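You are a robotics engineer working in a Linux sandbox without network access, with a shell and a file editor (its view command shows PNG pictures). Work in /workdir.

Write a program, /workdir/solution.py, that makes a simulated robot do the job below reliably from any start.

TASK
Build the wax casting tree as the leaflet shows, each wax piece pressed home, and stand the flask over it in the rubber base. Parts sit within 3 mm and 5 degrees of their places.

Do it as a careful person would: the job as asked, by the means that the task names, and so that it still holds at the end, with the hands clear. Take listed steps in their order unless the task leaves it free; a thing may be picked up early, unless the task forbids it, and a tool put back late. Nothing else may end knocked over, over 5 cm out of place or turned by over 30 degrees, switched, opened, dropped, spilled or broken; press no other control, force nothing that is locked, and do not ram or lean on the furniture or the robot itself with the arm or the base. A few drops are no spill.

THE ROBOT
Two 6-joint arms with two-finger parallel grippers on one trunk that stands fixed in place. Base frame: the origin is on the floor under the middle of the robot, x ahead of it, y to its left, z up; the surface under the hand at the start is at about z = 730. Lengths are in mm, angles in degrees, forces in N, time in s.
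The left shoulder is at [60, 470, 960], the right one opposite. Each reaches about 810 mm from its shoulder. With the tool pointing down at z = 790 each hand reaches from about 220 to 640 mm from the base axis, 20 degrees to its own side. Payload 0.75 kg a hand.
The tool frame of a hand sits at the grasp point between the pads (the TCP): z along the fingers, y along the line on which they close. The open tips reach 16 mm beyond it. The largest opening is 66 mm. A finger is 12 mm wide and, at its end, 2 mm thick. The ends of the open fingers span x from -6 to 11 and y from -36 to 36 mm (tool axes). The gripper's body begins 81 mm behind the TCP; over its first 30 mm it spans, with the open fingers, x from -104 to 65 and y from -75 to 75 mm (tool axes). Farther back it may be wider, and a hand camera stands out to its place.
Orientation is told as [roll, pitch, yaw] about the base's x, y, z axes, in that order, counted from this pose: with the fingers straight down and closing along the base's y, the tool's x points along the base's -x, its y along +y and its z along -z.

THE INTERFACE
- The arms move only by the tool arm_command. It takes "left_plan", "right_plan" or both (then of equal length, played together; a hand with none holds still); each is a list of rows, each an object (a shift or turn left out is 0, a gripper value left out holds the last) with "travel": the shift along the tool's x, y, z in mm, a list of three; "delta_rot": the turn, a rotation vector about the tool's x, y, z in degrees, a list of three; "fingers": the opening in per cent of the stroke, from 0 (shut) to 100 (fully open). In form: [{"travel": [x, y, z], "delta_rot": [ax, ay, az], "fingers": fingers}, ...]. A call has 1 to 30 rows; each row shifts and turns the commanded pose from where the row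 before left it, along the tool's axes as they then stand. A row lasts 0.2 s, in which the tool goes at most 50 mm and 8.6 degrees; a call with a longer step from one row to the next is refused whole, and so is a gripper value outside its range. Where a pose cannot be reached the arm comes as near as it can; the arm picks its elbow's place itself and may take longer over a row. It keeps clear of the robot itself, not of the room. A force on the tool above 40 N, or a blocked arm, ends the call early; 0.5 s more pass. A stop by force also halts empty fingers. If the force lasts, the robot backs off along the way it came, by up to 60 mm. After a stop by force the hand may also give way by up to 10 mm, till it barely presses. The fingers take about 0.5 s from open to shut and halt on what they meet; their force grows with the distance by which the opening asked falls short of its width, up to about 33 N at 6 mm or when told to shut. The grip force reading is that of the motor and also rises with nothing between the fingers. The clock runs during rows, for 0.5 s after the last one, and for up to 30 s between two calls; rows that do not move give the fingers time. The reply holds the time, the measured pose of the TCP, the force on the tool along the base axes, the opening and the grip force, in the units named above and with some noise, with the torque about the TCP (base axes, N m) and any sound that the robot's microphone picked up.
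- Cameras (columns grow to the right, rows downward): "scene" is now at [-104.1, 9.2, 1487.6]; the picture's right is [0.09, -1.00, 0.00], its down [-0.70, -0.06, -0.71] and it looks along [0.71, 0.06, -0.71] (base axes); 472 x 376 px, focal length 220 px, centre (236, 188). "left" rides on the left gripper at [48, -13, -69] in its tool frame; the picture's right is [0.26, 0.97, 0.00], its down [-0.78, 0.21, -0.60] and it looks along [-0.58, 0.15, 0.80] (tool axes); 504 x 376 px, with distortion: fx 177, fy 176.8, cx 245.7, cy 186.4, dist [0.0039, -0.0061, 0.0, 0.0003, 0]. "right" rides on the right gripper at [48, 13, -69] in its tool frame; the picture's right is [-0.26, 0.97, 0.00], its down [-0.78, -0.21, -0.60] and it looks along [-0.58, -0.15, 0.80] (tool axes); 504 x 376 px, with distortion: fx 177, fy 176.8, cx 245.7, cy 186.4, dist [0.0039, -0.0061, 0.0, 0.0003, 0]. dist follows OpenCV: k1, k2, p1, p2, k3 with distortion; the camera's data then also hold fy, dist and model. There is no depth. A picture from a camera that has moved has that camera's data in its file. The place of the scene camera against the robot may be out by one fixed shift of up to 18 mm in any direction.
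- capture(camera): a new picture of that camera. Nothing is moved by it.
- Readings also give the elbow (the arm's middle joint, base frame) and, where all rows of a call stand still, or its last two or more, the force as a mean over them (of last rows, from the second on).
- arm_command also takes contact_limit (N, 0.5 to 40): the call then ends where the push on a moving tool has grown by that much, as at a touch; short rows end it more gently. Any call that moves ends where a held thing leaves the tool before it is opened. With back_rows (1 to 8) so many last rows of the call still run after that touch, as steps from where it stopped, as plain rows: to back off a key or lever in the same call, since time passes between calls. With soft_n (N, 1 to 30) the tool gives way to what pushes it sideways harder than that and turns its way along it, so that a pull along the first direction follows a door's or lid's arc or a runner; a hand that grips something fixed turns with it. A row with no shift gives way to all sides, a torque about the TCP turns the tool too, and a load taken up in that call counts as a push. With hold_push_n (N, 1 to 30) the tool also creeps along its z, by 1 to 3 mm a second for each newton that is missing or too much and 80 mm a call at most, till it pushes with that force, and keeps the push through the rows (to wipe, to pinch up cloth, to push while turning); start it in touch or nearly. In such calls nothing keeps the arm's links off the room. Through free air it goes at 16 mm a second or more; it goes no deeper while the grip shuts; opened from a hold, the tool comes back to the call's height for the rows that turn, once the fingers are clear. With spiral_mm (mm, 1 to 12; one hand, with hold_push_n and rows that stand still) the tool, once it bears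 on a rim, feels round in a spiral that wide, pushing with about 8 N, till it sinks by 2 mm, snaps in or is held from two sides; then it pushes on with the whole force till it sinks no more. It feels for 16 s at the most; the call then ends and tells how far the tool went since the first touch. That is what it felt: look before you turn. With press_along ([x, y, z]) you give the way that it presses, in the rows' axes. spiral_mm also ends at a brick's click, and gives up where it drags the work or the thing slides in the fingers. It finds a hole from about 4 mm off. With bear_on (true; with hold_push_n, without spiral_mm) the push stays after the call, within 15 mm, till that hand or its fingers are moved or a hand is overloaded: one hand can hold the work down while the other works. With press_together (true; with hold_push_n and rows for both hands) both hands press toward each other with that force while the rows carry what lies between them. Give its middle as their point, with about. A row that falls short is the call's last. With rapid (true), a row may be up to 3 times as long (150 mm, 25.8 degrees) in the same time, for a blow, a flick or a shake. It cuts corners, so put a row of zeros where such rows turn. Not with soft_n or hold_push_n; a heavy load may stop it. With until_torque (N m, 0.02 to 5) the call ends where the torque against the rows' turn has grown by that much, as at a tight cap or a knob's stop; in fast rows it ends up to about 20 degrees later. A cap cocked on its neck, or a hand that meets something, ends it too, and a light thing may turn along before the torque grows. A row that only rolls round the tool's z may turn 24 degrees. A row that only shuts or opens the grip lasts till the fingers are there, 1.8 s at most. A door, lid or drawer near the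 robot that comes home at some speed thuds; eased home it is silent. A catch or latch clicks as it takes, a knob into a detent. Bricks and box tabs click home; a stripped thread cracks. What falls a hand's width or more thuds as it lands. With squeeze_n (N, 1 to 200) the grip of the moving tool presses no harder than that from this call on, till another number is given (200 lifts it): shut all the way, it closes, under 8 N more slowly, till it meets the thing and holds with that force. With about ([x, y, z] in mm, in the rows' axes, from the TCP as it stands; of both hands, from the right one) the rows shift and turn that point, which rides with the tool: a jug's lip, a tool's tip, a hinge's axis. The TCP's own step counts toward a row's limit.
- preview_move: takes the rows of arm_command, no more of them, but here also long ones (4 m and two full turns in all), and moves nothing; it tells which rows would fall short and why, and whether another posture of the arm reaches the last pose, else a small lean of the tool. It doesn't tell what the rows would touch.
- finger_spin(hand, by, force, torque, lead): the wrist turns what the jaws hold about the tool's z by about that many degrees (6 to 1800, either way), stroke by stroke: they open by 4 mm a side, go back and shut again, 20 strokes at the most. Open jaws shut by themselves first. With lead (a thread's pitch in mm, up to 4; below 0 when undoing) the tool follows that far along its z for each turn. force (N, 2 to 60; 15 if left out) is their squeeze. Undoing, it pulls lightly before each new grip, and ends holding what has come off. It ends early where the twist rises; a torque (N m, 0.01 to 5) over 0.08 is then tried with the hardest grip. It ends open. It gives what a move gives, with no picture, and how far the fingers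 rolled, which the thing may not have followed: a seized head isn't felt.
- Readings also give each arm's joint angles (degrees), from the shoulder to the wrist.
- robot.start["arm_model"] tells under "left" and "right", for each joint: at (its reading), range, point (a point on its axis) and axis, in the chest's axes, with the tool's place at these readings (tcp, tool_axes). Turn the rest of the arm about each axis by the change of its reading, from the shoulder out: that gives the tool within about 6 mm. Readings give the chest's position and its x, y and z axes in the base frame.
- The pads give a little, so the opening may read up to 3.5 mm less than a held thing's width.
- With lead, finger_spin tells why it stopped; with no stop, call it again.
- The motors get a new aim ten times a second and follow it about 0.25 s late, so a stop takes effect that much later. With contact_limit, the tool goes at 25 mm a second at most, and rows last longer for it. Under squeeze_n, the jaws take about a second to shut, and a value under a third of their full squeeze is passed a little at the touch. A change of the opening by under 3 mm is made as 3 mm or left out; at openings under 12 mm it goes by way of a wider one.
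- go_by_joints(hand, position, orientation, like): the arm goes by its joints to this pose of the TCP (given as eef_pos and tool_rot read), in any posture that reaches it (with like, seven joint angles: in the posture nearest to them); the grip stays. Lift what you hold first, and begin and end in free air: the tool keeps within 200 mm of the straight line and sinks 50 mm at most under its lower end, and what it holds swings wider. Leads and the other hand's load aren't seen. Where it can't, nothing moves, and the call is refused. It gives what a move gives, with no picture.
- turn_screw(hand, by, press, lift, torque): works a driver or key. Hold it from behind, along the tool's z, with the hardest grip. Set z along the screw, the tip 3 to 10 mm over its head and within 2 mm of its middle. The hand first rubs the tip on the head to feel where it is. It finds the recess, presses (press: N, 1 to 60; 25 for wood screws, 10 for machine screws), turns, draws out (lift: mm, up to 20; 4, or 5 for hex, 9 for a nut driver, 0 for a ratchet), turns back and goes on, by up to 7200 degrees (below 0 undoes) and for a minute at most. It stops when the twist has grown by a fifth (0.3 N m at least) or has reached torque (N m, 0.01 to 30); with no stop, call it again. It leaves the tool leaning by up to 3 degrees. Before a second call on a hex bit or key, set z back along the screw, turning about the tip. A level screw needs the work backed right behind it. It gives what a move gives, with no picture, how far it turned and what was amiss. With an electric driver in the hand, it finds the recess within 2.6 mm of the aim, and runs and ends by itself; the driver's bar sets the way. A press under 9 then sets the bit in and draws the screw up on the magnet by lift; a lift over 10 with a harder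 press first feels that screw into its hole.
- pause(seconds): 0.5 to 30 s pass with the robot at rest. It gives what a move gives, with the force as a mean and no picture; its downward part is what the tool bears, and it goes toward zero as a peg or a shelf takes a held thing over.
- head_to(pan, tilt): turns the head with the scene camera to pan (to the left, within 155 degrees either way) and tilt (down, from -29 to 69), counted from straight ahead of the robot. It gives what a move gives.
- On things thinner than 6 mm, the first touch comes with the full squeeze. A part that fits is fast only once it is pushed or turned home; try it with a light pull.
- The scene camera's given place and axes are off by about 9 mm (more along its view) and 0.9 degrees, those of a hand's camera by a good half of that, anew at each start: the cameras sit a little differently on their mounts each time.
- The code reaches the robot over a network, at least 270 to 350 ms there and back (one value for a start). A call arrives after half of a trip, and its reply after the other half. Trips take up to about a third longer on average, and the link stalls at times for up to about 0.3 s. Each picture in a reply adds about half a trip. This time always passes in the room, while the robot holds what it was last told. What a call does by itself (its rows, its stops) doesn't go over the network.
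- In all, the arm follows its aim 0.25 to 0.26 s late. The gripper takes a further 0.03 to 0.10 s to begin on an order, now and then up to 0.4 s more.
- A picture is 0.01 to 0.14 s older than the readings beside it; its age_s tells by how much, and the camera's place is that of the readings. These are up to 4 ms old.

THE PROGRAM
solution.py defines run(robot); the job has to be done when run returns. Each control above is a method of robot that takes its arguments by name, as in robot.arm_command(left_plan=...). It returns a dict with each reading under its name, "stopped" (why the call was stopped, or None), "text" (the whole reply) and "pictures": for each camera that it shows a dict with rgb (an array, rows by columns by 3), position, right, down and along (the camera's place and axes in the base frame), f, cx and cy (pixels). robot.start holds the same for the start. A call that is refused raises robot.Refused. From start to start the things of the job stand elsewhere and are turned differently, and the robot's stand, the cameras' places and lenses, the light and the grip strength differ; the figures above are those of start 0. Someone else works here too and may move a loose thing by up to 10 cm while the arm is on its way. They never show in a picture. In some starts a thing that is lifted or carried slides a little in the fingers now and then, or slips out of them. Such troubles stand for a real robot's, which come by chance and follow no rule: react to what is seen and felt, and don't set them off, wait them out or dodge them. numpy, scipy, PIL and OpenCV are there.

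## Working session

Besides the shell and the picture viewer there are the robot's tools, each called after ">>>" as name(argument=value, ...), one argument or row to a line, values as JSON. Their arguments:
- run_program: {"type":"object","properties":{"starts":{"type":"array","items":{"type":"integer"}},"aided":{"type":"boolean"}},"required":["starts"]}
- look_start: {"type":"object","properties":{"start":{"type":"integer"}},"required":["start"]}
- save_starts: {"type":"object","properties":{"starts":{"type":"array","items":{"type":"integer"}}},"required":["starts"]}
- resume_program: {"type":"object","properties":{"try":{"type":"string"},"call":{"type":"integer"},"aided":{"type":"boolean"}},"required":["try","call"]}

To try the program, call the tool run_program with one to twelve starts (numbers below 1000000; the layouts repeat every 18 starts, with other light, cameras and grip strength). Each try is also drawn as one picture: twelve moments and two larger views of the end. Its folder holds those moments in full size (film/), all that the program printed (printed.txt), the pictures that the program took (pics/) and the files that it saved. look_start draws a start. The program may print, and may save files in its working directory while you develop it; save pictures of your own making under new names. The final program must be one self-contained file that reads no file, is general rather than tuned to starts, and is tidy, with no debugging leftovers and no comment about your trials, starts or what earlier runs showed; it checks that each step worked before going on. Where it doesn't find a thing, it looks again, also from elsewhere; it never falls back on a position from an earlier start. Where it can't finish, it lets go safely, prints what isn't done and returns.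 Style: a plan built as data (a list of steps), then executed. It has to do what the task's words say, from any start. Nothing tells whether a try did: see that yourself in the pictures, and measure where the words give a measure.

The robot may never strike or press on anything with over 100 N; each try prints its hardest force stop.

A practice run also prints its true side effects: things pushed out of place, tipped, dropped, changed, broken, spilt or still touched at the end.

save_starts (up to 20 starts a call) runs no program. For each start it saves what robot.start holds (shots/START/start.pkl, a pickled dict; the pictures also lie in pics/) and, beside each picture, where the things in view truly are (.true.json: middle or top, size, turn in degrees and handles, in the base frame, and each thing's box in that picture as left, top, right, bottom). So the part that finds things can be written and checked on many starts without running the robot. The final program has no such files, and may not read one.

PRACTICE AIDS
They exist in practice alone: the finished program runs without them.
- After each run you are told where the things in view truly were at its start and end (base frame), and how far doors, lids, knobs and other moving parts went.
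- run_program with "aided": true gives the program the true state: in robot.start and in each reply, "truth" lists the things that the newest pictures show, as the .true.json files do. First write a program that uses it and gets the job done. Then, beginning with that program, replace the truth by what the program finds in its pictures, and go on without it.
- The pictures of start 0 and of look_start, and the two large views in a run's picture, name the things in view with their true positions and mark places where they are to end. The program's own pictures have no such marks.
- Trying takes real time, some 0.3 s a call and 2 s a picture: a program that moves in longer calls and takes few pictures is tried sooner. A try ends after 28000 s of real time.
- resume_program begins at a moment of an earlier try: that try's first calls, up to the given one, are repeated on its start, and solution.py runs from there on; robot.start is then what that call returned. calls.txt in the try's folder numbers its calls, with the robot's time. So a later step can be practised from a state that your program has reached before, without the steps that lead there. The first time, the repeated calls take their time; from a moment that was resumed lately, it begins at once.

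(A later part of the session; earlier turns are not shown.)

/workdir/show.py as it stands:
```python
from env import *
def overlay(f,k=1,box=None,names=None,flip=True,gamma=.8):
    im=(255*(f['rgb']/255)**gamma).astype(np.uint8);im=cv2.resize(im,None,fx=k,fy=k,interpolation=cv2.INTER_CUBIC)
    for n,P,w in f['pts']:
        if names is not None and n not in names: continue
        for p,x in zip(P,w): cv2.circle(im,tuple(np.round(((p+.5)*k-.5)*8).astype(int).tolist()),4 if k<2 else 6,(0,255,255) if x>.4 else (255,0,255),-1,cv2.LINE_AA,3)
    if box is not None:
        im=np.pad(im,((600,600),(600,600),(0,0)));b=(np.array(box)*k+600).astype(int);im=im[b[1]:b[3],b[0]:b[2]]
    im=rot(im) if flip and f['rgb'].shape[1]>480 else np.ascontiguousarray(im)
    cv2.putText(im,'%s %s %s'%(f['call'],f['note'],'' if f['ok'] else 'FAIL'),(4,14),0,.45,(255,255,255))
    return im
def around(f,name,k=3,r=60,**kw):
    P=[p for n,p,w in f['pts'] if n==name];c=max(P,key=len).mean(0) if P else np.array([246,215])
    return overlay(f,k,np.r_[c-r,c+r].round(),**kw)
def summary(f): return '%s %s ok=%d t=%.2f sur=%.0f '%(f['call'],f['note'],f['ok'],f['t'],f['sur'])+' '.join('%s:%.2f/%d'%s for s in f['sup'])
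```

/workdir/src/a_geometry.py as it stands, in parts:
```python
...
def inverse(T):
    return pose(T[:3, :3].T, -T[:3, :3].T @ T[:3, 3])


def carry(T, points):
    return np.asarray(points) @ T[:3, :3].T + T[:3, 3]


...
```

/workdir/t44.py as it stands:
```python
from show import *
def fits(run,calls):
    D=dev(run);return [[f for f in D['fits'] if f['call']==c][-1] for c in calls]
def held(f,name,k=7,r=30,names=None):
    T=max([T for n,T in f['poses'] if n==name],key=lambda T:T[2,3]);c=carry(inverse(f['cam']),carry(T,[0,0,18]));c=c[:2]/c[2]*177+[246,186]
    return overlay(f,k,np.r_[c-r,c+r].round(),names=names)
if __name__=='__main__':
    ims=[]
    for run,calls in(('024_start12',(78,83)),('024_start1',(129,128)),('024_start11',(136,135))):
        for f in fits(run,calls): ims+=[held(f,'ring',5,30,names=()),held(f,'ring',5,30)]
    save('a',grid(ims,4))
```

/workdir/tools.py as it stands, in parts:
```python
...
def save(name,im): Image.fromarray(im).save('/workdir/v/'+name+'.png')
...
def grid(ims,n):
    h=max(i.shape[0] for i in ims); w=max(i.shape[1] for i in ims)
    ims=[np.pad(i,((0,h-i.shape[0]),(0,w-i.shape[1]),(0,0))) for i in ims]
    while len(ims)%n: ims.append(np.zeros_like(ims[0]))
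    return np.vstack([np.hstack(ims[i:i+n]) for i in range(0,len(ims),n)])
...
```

View /workdir/v/a.png

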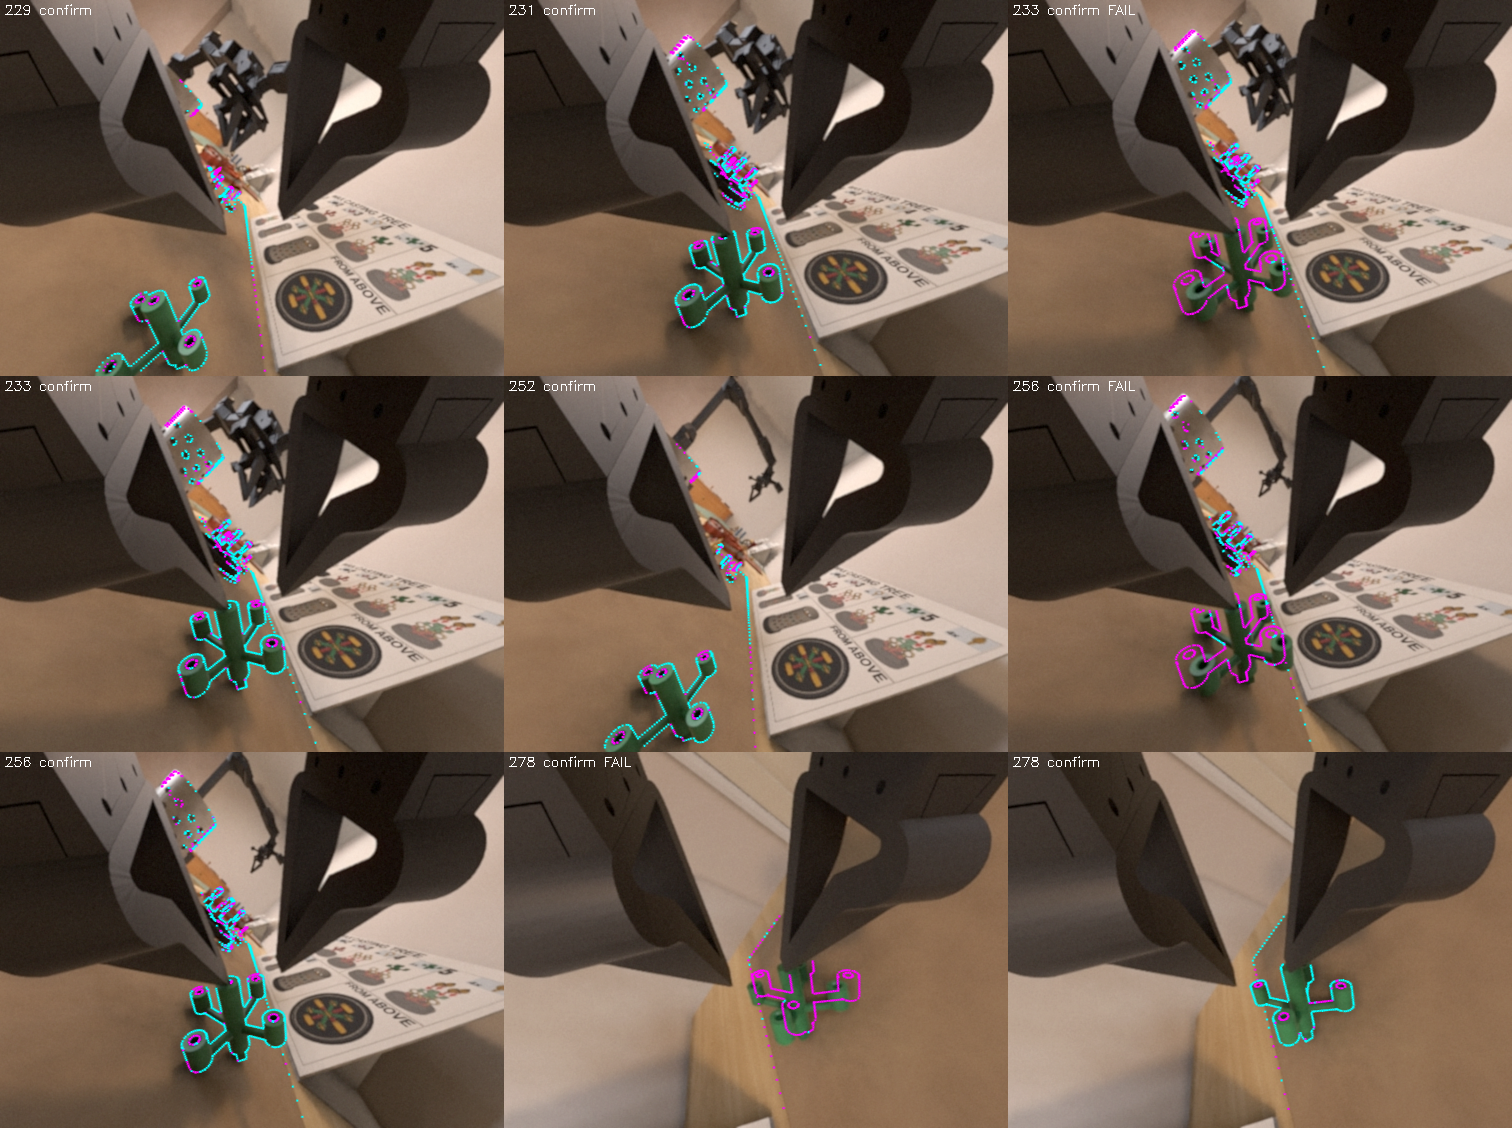

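```bash
cd /workdir; grep -n "" runs/026_start38/trace.txt | sed -n '/step 2/,/step 6/p' | grep -v "confirm\|STASH" | cut -c1-330
```

```text
7:[30 86s] === step 2 press the red tier into the base cpu 17
9:[30 86s] PICK left red at [-112.   -48.4   -1.6] tilt 35 askew 0 to [ 0.  0. 13.]    cpu 17
13:[41 117s]  shut: off [ 0.1  0.4  0.4  0.1  1.1 -0. ] gap 12.0 F [-5. 10.  0.]
14:[43 120s]   study [(43, 1, 9)] sup 0.78/354 at [-111.6  -51.8   10.5   -0.7    0.9  -72. ] sd [0.41 0.2  0.32] slip [-0.6  0.   0.2  0.2 -4.8  0.4]
15:[43 120s]  held: gap 12.0 slip [-0.6  0.   0.2  0.2 -4.8  0.4] F [ 2. -4. -2.]
16:[45 134s]   observer True [  26. -136.  177.] own [-82.   9. 115.]
17:[47 134s]   study [(46, 1, 5), (47, 1, 12)] sup 0.73/364 at [-2.4 -0.4 31.8  0.6 -0.1  0.3] sd [0.19 0.15 0.17] slip [-1.3 -0.   0.3  0.3 -4.7  0.8]
18:[50 138s]   study [(49, 1, 2), (50, 1, 5)] sup 0.73/366 at [-0.6  2.1 15.5  0.2  0.3  0.4] sd [0.17 0.12 0.15] slip [-1.3 -0.   0.4  0.3 -4.6  1. ]
19:[53 144s]   lower True (-0.6 2.1|15.5|4) (0.5 1.1|12.4|2) (-0.5 -0.3|9.6|4) (0.1 0.9|8.1|3)
20:[55 151s]   enter True 4~: (-1.5 0.5|5.9|0) 4~: (0.3 0.4|0.9|10) []
21:[58 156s]   push 8: (0.4 0.0|0.9|9) 12: (0.2 0.1|0.6|14) 16: (0.4 0.2|-0.3|20) ['snap']
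23:[62 163s]  released red at [ 0.1 -0.1  0.1  0.1 -0.1  2.8] sup 0.66/387 base [-0.4 -0.  -0.2  0.   0.2  0.7]
25:[62 163s] === step 3 bring the cups within reach cpu 23
30:[70 185s]  shut: off [-0.3  0.1  0.6  0.1 -0.2  0.1] gap 11.8 F [3. 8. 1.]
32:[75 196s] === step 4 press the rings into the red cups cpu 25
33:[75 196s] PICK left ring at [-109.9  290.1    5. ] tilt 42 askew 0 to [  0.  -27.   20.2]    cpu 25
37:[83 216s]  shut: off [-0.   0.8  0.3  0.1 -0.3 -0.2] gap 6.5 F [ 3. -0. -1.]
38:[85 219s]   study [(85, 1, 3)] sup 0.92/74 at [-96.8 321.6  -2.5  -0.8  -1.2  -2.5] sd [1.01 1.4  0.85] slip [-0.   0.1  0.5  0.8  0.4 -0.1]
39:[85 219s]  held: gap 6.5 slip [-0.   0.1  0.5  0.8  0.4 -0.1] F [-1. -1.  2.]
40:[89 243s]   observer True [-132.    1.   50.] own [-13.  91.  83.]
41:[91 243s]   study [(90, 1, 15), (91, 1, 9)] sup 0.80/89 at [-1.7  3.4 23.3  1.1  0.7 -0.6] sd [0.21 0.18 0.12] slip [ 1.2 -0.1  0.   0.3  0.5 -0.4]
42:[94 248s]   study [(93, 1, 5), (94, 1, 6)] sup 0.75/80 at [-0.9  3.2 11.5  1.1  0.1 -0. ] sd [0.18 0.17 0.11] slip [ 1.2 -0.1 -0.1  0.2  0.8 -0.4]
43:[95 251s]   lower True (-0.9 3.2|11.5|4) (-0.4 0.8|8.9|3)
44:[96 255s]   enter True 4~: (-2.4 1.4|1.4|3) []
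45:[98 258s]   push 8: (-0.6 -0.2|0.7|14) 12: (-0.8 -0.6|-0.4|14) ['snap']
47:[102 265s]  released ring at [-0.2 -0.1  0.   0.1 -0.   0.5] sup 0.70/107 base [-0.4  0.4 -0.2  0.   0.2 -1.4]
49:[102 265s] PICK left ring at [-109.9  240.1    4.9] tilt 42 askew 0 to [27.   0.  20.2]    cpu 34
53:[109 281s]  shut: off [ 0.4 -0.9  0.2 -0.  -0.2 -0.2] gap 6.5 F [-0.  0.  0.]
54:[111 284s]   study [(111, 1, 2)] sup 0.86/68 at [-130.8  242.    -1.6   -0.7   -0.7   -1.5] sd [0.84 1.38 0.65] slip [-0.4  0.   0.1  0.3  0.1 -0.1]
55:[111 284s]  held: gap 6.5 slip [-0.4  0.   0.1  0.3  0.1 -0.1] F [-0.  1.  2.]
56:[113 293s]   observer True [-123.  -44.   40.] own [-13.  89.  87.]
57:[115 293s]   study [(114, 1, 14), (115, 1, 8)] sup 0.77/94 at [-1.1  1.7 28.9  0.2 -0.9 -1.3] sd [0.19 0.24 0.12] slip [ 0.2 -0.4  0.2  1.3 -0.1 -1. ]
58:[118 297s]   study [(117, 1, 7), (118, 1, 7)] sup 0.82/91 at [-0.1  0.9 16.5  0.  -0.4 -0.3] sd [0.16 0.21 0.11] slip [ 0.1 -0.5  0.2  1.5 -0.1 -1. ]
59:[122 306s]   lower True (-0.1 0.9|16.5|4) (0.3 0.3|12.4|4) (-0.5 -1.9|12.1|3) (-0.3 -0.3|10.6|2) (-0.3 -0.3|9.0|4)
60:[125 316s]   enter False 4~: (0.9 -2.4|8.3|9) 4~: (1.4 1.3|8.6|2) 5~: (0.9 -4.1|6.9|9) []
61:[128 318s]   study [(127, 1, 11), (128, 1, 10)] sup 0.73/88 at [ 1.4 -0.4  8.2  3.  -1.9 -0.2] sd [0.19 0.28 0.11] slip [-1.  -0.3  1.6  3.4  3.4 -1.5]
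62:[131 323s]   study [(130, 1, 7), (131, 1, 6)] sup 0.71/84 at [ 1.5  1.5 19.4  6.7 -2.6 -0.9] sd [0.16 0.23 0.1 ] slip [-0.6 -0.5  1.4  3.8  7.1 -1.9]
63:[134 328s]   study [(133, 1, 5), (134, 1, 7)] sup 0.71/90 at [-1.8  1.2 14.6  0.9 -0.1  0. ] sd [0.13 0.2  0.1 ] slip [-0.4 -0.6  1.4  3.9  7.9 -1.9]
64:[137 334s]   lower True (-1.8 1.2|14.6|3) (-0.3 0.4|11.9|4) (0.3 -0.1|9.5|4) (-0.3 -0.5|8.8|3)
65:[140 345s]   enter False 4~: (1.4 -1.7|8.3|7) 4~: (1.0 -0.7|8.7|3) 5~: (1.3 -2.2|8.0|8) []
66:[143 347s]   study [(142, 1, 5), (143, 1, 9)] sup 0.77/81 at [ 0.8 -0.8  8.4  0.2  0.6 -0.3] sd [0.16 0.29 0.1 ] slip [-0.6 -0.9  1.9  3.8  8.6 -2.2]
67:[146 352s]   study [(145, 1, 4), (146, 1, 4)] sup 0.76/97 at [ 0.1  0.4 19.4  2.2  1.1 -0.1] sd [0.15 0.22 0.09] slip [-0.1 -0.9  1.7  3.4 10.7 -2. ]
68:[149 356s]   study [(148, 1, 2), (149, 1, 2)] sup 0.81/98 at [-0.3  0.4 17.  -0.1  0.   0.2] sd [0.13 0.21 0.09] slip [-0.1 -0.9  1.8  3.3 10.6 -1.9]
69:[156 368s]   lower True (-0.3 0.4|17.0|-7) (0.0 -0.2|16.3|-5) (-0.2 -0.7|15.2|-1) (-0.1 -1.5|14.7|1) (-0.2 -0.9|11.3|5) (-0.6 -1.3|9.4|5) (-0.2 -1.1|9.4|1) (-0.4 -0.9|9.0|0)
70:[159 379s]   enter True 4~: (1.4 -1.9|7.1|6) 4~: (-0.1 0.6|3.2|-3) 5~: (0.4 -1.7|-1.3|8) []
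71:[164 387s]   push 8: (0.4 -1.6|-1.2|2) 12: (0.2 -1.3|-1.4|6) 16: (-0.0 -0.8|-1.4|11) 20: (-1.1 -1.1|-1.8|19) 24: (-1.0 0.9|-5.7|22) []
72:[167 389s]   study [(166, 0, 4), (167, 1, 9), (166, 1, 4), (167, 1, 3)] sup 0.78/51 at [-0.6  1.8 -0.3 -0.4 -1.2 -0.7] sd [0.28 0.78 0.1 ] slip [-0.2 -1.3  7.3  4.5  9.5 -2. ]
73:[168 396s]   enter True 4~: (1.1 -0.7|-0.3|10) []
74:[173 404s]   push 8: (1.2 -0.7|-0.1|0) 12: (1.0 -0.4|-0.4|9) 16: (0.8 -0.3|-0.6|14) 20: (0.8 -0.2|-0.8|20) 24: (0.9 -0.3|-1.0|24) []
75:[176 406s]   study [(175, 1, 3), (176, 1, 8)] sup 0.87/47 at [ 0.5 -0.4 -0.2 -2.1 -1.2 -0.4] sd [0.25 0.55 0.1 ] slip [-0.5 -1.5  7.6  5.1  7.3 -2.1]
76:[177 412s]   enter True 4~: (1.4 -1.3|-0.2|8) []
77:[182 420s]   push 8: (1.4 -1.2|-0.1|0) 12: (1.4 -0.5|-0.4|7) 16: (0.9 0.0|-0.5|13) 20: (1.1 -0.1|-0.6|17) 24: (1.1 -0.0|-0.8|22) []
78:[185 422s]   study [(184, 1, 2), (185, 1, 5)] sup 0.74/42 at [ 0.7 -1.2  1.5 -1.  -0.3 -0.8] sd [0.26 0.63 0.11] slip [ 0.1 -1.3  7.7  5.2  6.  -2.2]
79:[186 427s]   enter True 4~: (-0.4 1.0|-2.6|-0) []
80:[187 429s]   push 8: (-0.5 0.9|-4.8|14) []
81:[190 431s]   study [(189, 1, 2), (190, 1, 7)] sup 0.57/50 at [-1.1  1.9 -4.7 -0.3 -0.5 -0.7] sd [0.32 0.64 0.11] slip [-0.4 -1.4  7.8  5.3  5.4 -2.3]
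82:[193 436s]   study [(192, 1, 3), (193, 1, 4), (192, 1, 1), (193, 1, 3)] sup 0.60/61 at [-1.3  1.1 18.9 -2.9 -3.3 -1.1] sd [0.21 0.23 0.11] slip [-0.3 -2.   7.7  7.8  2.7 -2.5]
83:[193 436s]   TROUBLE the ring does not go in
84:[196 449s]   observer True [-131.  -60.   90.] own [-12.  88.  81.]
85:[198 449s]   study [(197, 1, 8), (198, 1, 3), (197, 1, 2), (198, 1, 1), (197, 1, 2), (198, 1, 2)] sup 0.58/67 at [-1.1  9.1 34.8 20.3  1.7  0.2] sd [0.18 0.63 0.12] slip [ 2.2 -1.2  7.3  6.2 22.8 -0.9]
86:[201 458s]   study [(200, 1, 2), (201, 1, 3), (200, 1, 1), (201, 1, 2)] sup 0.66/68 at [-0.6  0.9 16.1 -0.4 -0.1 -0.4] sd [0.16 0.5  0.11] slip [ 2.3 -1.2  7.   6.1 22.1 -1.3]
87:[205 467s]   lower True (-0.6 0.9|16.1|4) (-0.3 0.1|13.8|5) (0.1 -0.1|11.5|5) (0.2 -0.5|10.1|6) (0.2 -0.3|8.7|6)
88:[208 478s]   enter False 4~: (0.6 0.1|8.5|2) 4~: (2.2 -1.6|8.3|8) 5~: (-0.8 -0.2|4.1|-2) []
89:[211 480s]   study [(210, 1, 21), (211, 1, 6)] sup 0.51/57 at [-2.1  2.5  3.9  1.4 -0.2  1. ] sd [0.21 0.53 0.12] slip [ 2.3 -1.2  7.2  6.  23.2 -1.3]
90:[214 485s]   study [(213, 0, 1), (214, 1, 3), (213, 1, 1), (214, 1, 3), (213, 1, 2), (214, 1, 2)] sup 0.56/74 at [-2.9  8.8 19.6 15.1  0.6  0.9] sd [0.16 0.36 0.11] slip [ 3.6 -1.2  6.3  5.5 37.1 -0.8]
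91:[217 492s]   study [(216, 1, 1), (217, 1, 7)] sup 0.53/78 at [ 0.5 -0.3 18.8 -0.7  0.4  0.3] sd [0.14 0.26 0.11] slip [ 3.4 -1.1  6.4  5.2 36.6 -0.8]
92:[222 502s]   lower True (0.5 -0.3|18.8|6) (0.9 -1.1|17.0|6) (0.2 -0.8|14.3|6) (0.0 -0.1|11.8|7) (0.4 -0.7|9.9|7) (0.6 -0.3|9.0|6)
93:[224 509s]   enter True 4~: (0.5 1.3|4.6|1) 4~: (1.6 -0.9|1.7|6) []
94:[226 512s]   push 8: (1.2 -0.4|1.6|-2) 12: (0.6 -0.6|-0.1|5) ['snap']
96:[230 519s]  released ring at [ 0.2  0.  -0.1  0.1  0.  -0.5] sup 0.85/140 base [ 0.3 -0.3 -0.3  0.1  0.3 -1. ]
98:[230 519s] PICK left ring at [-109.8  190.1    4.8] tilt 42 askew 0 to [-27.    0.   20.2]    cpu 72
102:[237 534s]  shut: off [ 0.3 -0.1 -0.8 -0.4 -0.1  0. ] gap 6.5 F [ 1. -1. -0.]
103:[239 537s]   study [(239, 1, 2)] sup 0.82/71 at [-77.2 192.3  -0.1  -0.   -1.4  -2. ] sd [0.78 1.43 0.51] slip [ 0.8  0.  -0.3  0.   0.3 -0.2]
104:[239 537s]  held: gap 6.5 slip [ 0.8  0.  -0.3  0.   0.3 -0.2] F [-1.  1.  1.]
105:[241 546s]   observer True [-110.  -40.   63.] own [-13.  91.  88.]
106:[243 546s]   study [(242, 1, 9), (243, 1, 6)] sup 0.69/92 at [-0.6  5.3 30.   3.7 -0.1 -1.3] sd [0.17 0.16 0.1 ] slip [ 1.4 -0.4  0.3  0.4  3.5 -1. ]
107:[246 550s]   study [(245, 1, 5), (246, 1, 6)] sup 0.64/88 at [-0.8  1.9 14.4 -0.2 -0.2 -0.3] sd [0.14 0.13 0.1 ] slip [ 1.3 -0.6  0.4  0.7  3.2 -1. ]
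108:[249 557s]   lower True (-0.8 1.9|14.4|4) (-0.9 0.7|10.5|4) (-0.3 0.1|11.0|4) (0.1 -0.2|8.6|4)
109:[250 561s]   enter True 4~: (-1.7 2.0|2.2|3) []
110:[252 564s]   push 8: (-0.5 0.1|1.2|14) 12: (-0.4 -0.3|0.3|16) ['snap']
112:[256 571s]  released ring at [-0.   0.  -0.  -0.1 -0.1 -0.3] sup 0.78/118 base [-0.6 -0.6 -0.3  0.2  0.3 -1.5]
114:[256 571s] PICK left ring at [-110.  140.    5.] tilt 42 askew 0 to [ 0.  27.  20.2]    cpu 79
118:[264 587s]  shut: off [-0.4  0.6  0.5 -0.4 -0.3  0.3] gap 6.7 F [ 2. -1.  0.]
119:[266 590s]   study [(266, 1, 4)] sup 0.88/94 at [-106.3  112.3   -0.5   -1.8   -0.6   -1.4] sd [0.48 1.27 0.51] slip [ 0.4 -0.2  0.  -0.9 -1.4 -0.1]
120:[266 590s]  held: gap 6.7 slip [ 0.4 -0.2  0.  -0.9 -1.4 -0.1] F [ 2. -2.  0.]
121:[268 598s]   observer True [-146.  -18.   67.] own [-13.  89.  90.]
122:[270 598s]   study [(269, 1, 10), (270, 1, 3)] sup 0.72/82 at [-1.   2.7 29.5  1.9  0.  -0.3] sd [0.23 0.34 0.13] slip [ 0.8 -0.2  0.  -0.7  0.4 -0.4]
123:[273 603s]   study [(272, 1, 9), (273, 1, 3)] sup 0.86/98 at [ 0.4  2.4 15.2 -0.1 -0.3 -0.2] sd [0.18 0.22 0.11] slip [ 0.7 -0.2  0.4 -0.5  0.  -0.6]
124:[276 609s]   lower True (0.4 2.4|15.2|4) (-0.1 1.6|11.5|4) (-0.1 -0.0|11.6|4) (-0.6 0.3|8.7|4)
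125:[277 613s]   enter True 4~: (-0.3 1.5|1.1|6) []
126:[278 614s]   push 8: (0.5 0.2|-0.3|14) ['snap']
128:[282 621s]  released ring at [-0.1  0.1 -0.1 -0.5 -0.2  0.3] sup 0.90/130 base [-0.5  0.1 -0.3  0.2  0.3 -0.4]
130:[282 621s] === step 5 press the green tier into the red one cpu 85
131:[282 621s] PICK right green at [ 107.5 -243.    -1.3] tilt 35 askew 0 to [ 0.   0.  36.5]    cpu 85
135:[293 653s]  shut: off [-0.1 -0.2 -0.3 -0.  -0.3 -0.2] gap 10.6 F [-5.  0.  2.]
136:[295 656s]   study [(295, 1, 2)] sup 0.85/344 at [  98.8 -245.7  -26.8    0.4    0.1  -55.5] sd [0.33 0.8  0.28] slip [ 0.1  0.1 -0.6 -0.2  0.2 -0.2]
137:[295 656s]  held: gap 10.6 slip [ 0.1  0.1 -0.6 -0.2  0.2 -0.2] F [ 0. -0. -2.]
138:[298 674s]   observer True [-122.  -10.   57.] own [ 27. -73. 121.]
139:[300 674s]   study [(299, 1, 29), (300, 1, 7)] sup 0.76/336 at [ 1.7 -1.8 31.6 -1.2 -0.1  0.4] sd [0.14 0.11 0.11] slip [ 0.7  0.  -1.  -0.   0.3  0.4]
140:[303 678s]   study [(302, 1, 9), (303, 1, 3)] sup 0.73/343 at [-0.9 -1.2 16.3 -0.4  0.5  0.1] sd [0.12 0.1  0.09] slip [ 0.5 -0.  -0.8  0.2 -0.2  0.5]
141:[305 683s]   lower True (-0.9 -1.2|16.3|5) (-0.1 -0.4|12.2|1) (-0.7 -0.6|9.0|2)
142:[307 691s]   enter True 4~: (-0.4 -1.4|3.6|-4) 4~: (1.1 -0.1|0.7|9) []
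143:[309 694s]   push 8: (1.2 0.0|0.4|9) 12: (0.9 -0.7|-0.7|12) ['snap']
145:[313 700s]  released green at [-0.  -0.2 -0.1  0.6 -0.   1.5] sup 0.77/394 base [-0.7  0.3 -0.3  0.2  0.3 -0.1]
147:[313 700s] === step 6 press the leaves into the green cups cpu 92
```

```bash
cd /workdir; cat > t63.py <<'E'
from t44 import *
D=dev('026_start38')
ims=[]
for c in (117,118,127,128,142,143):
    f=[f for f in D['fits'] if f['call']==c][-1]
    T=max([T for n,T in f['poses'] if n=='ring'],key=lambda T:T[2,3]);p=carry(inverse(f['cam']),carry(T,[0,0,12]));p=p[:2]/p[2]*177+[246,186];r=38
    ims+=[overlay(f,5,np.r_[p-r,p+r].round(),names=()),overlay(f,5,np.r_[p-r,p+r].round())]
save('a',grid(ims,4))
E
python3 t63.py
```

```text
(no output)
```

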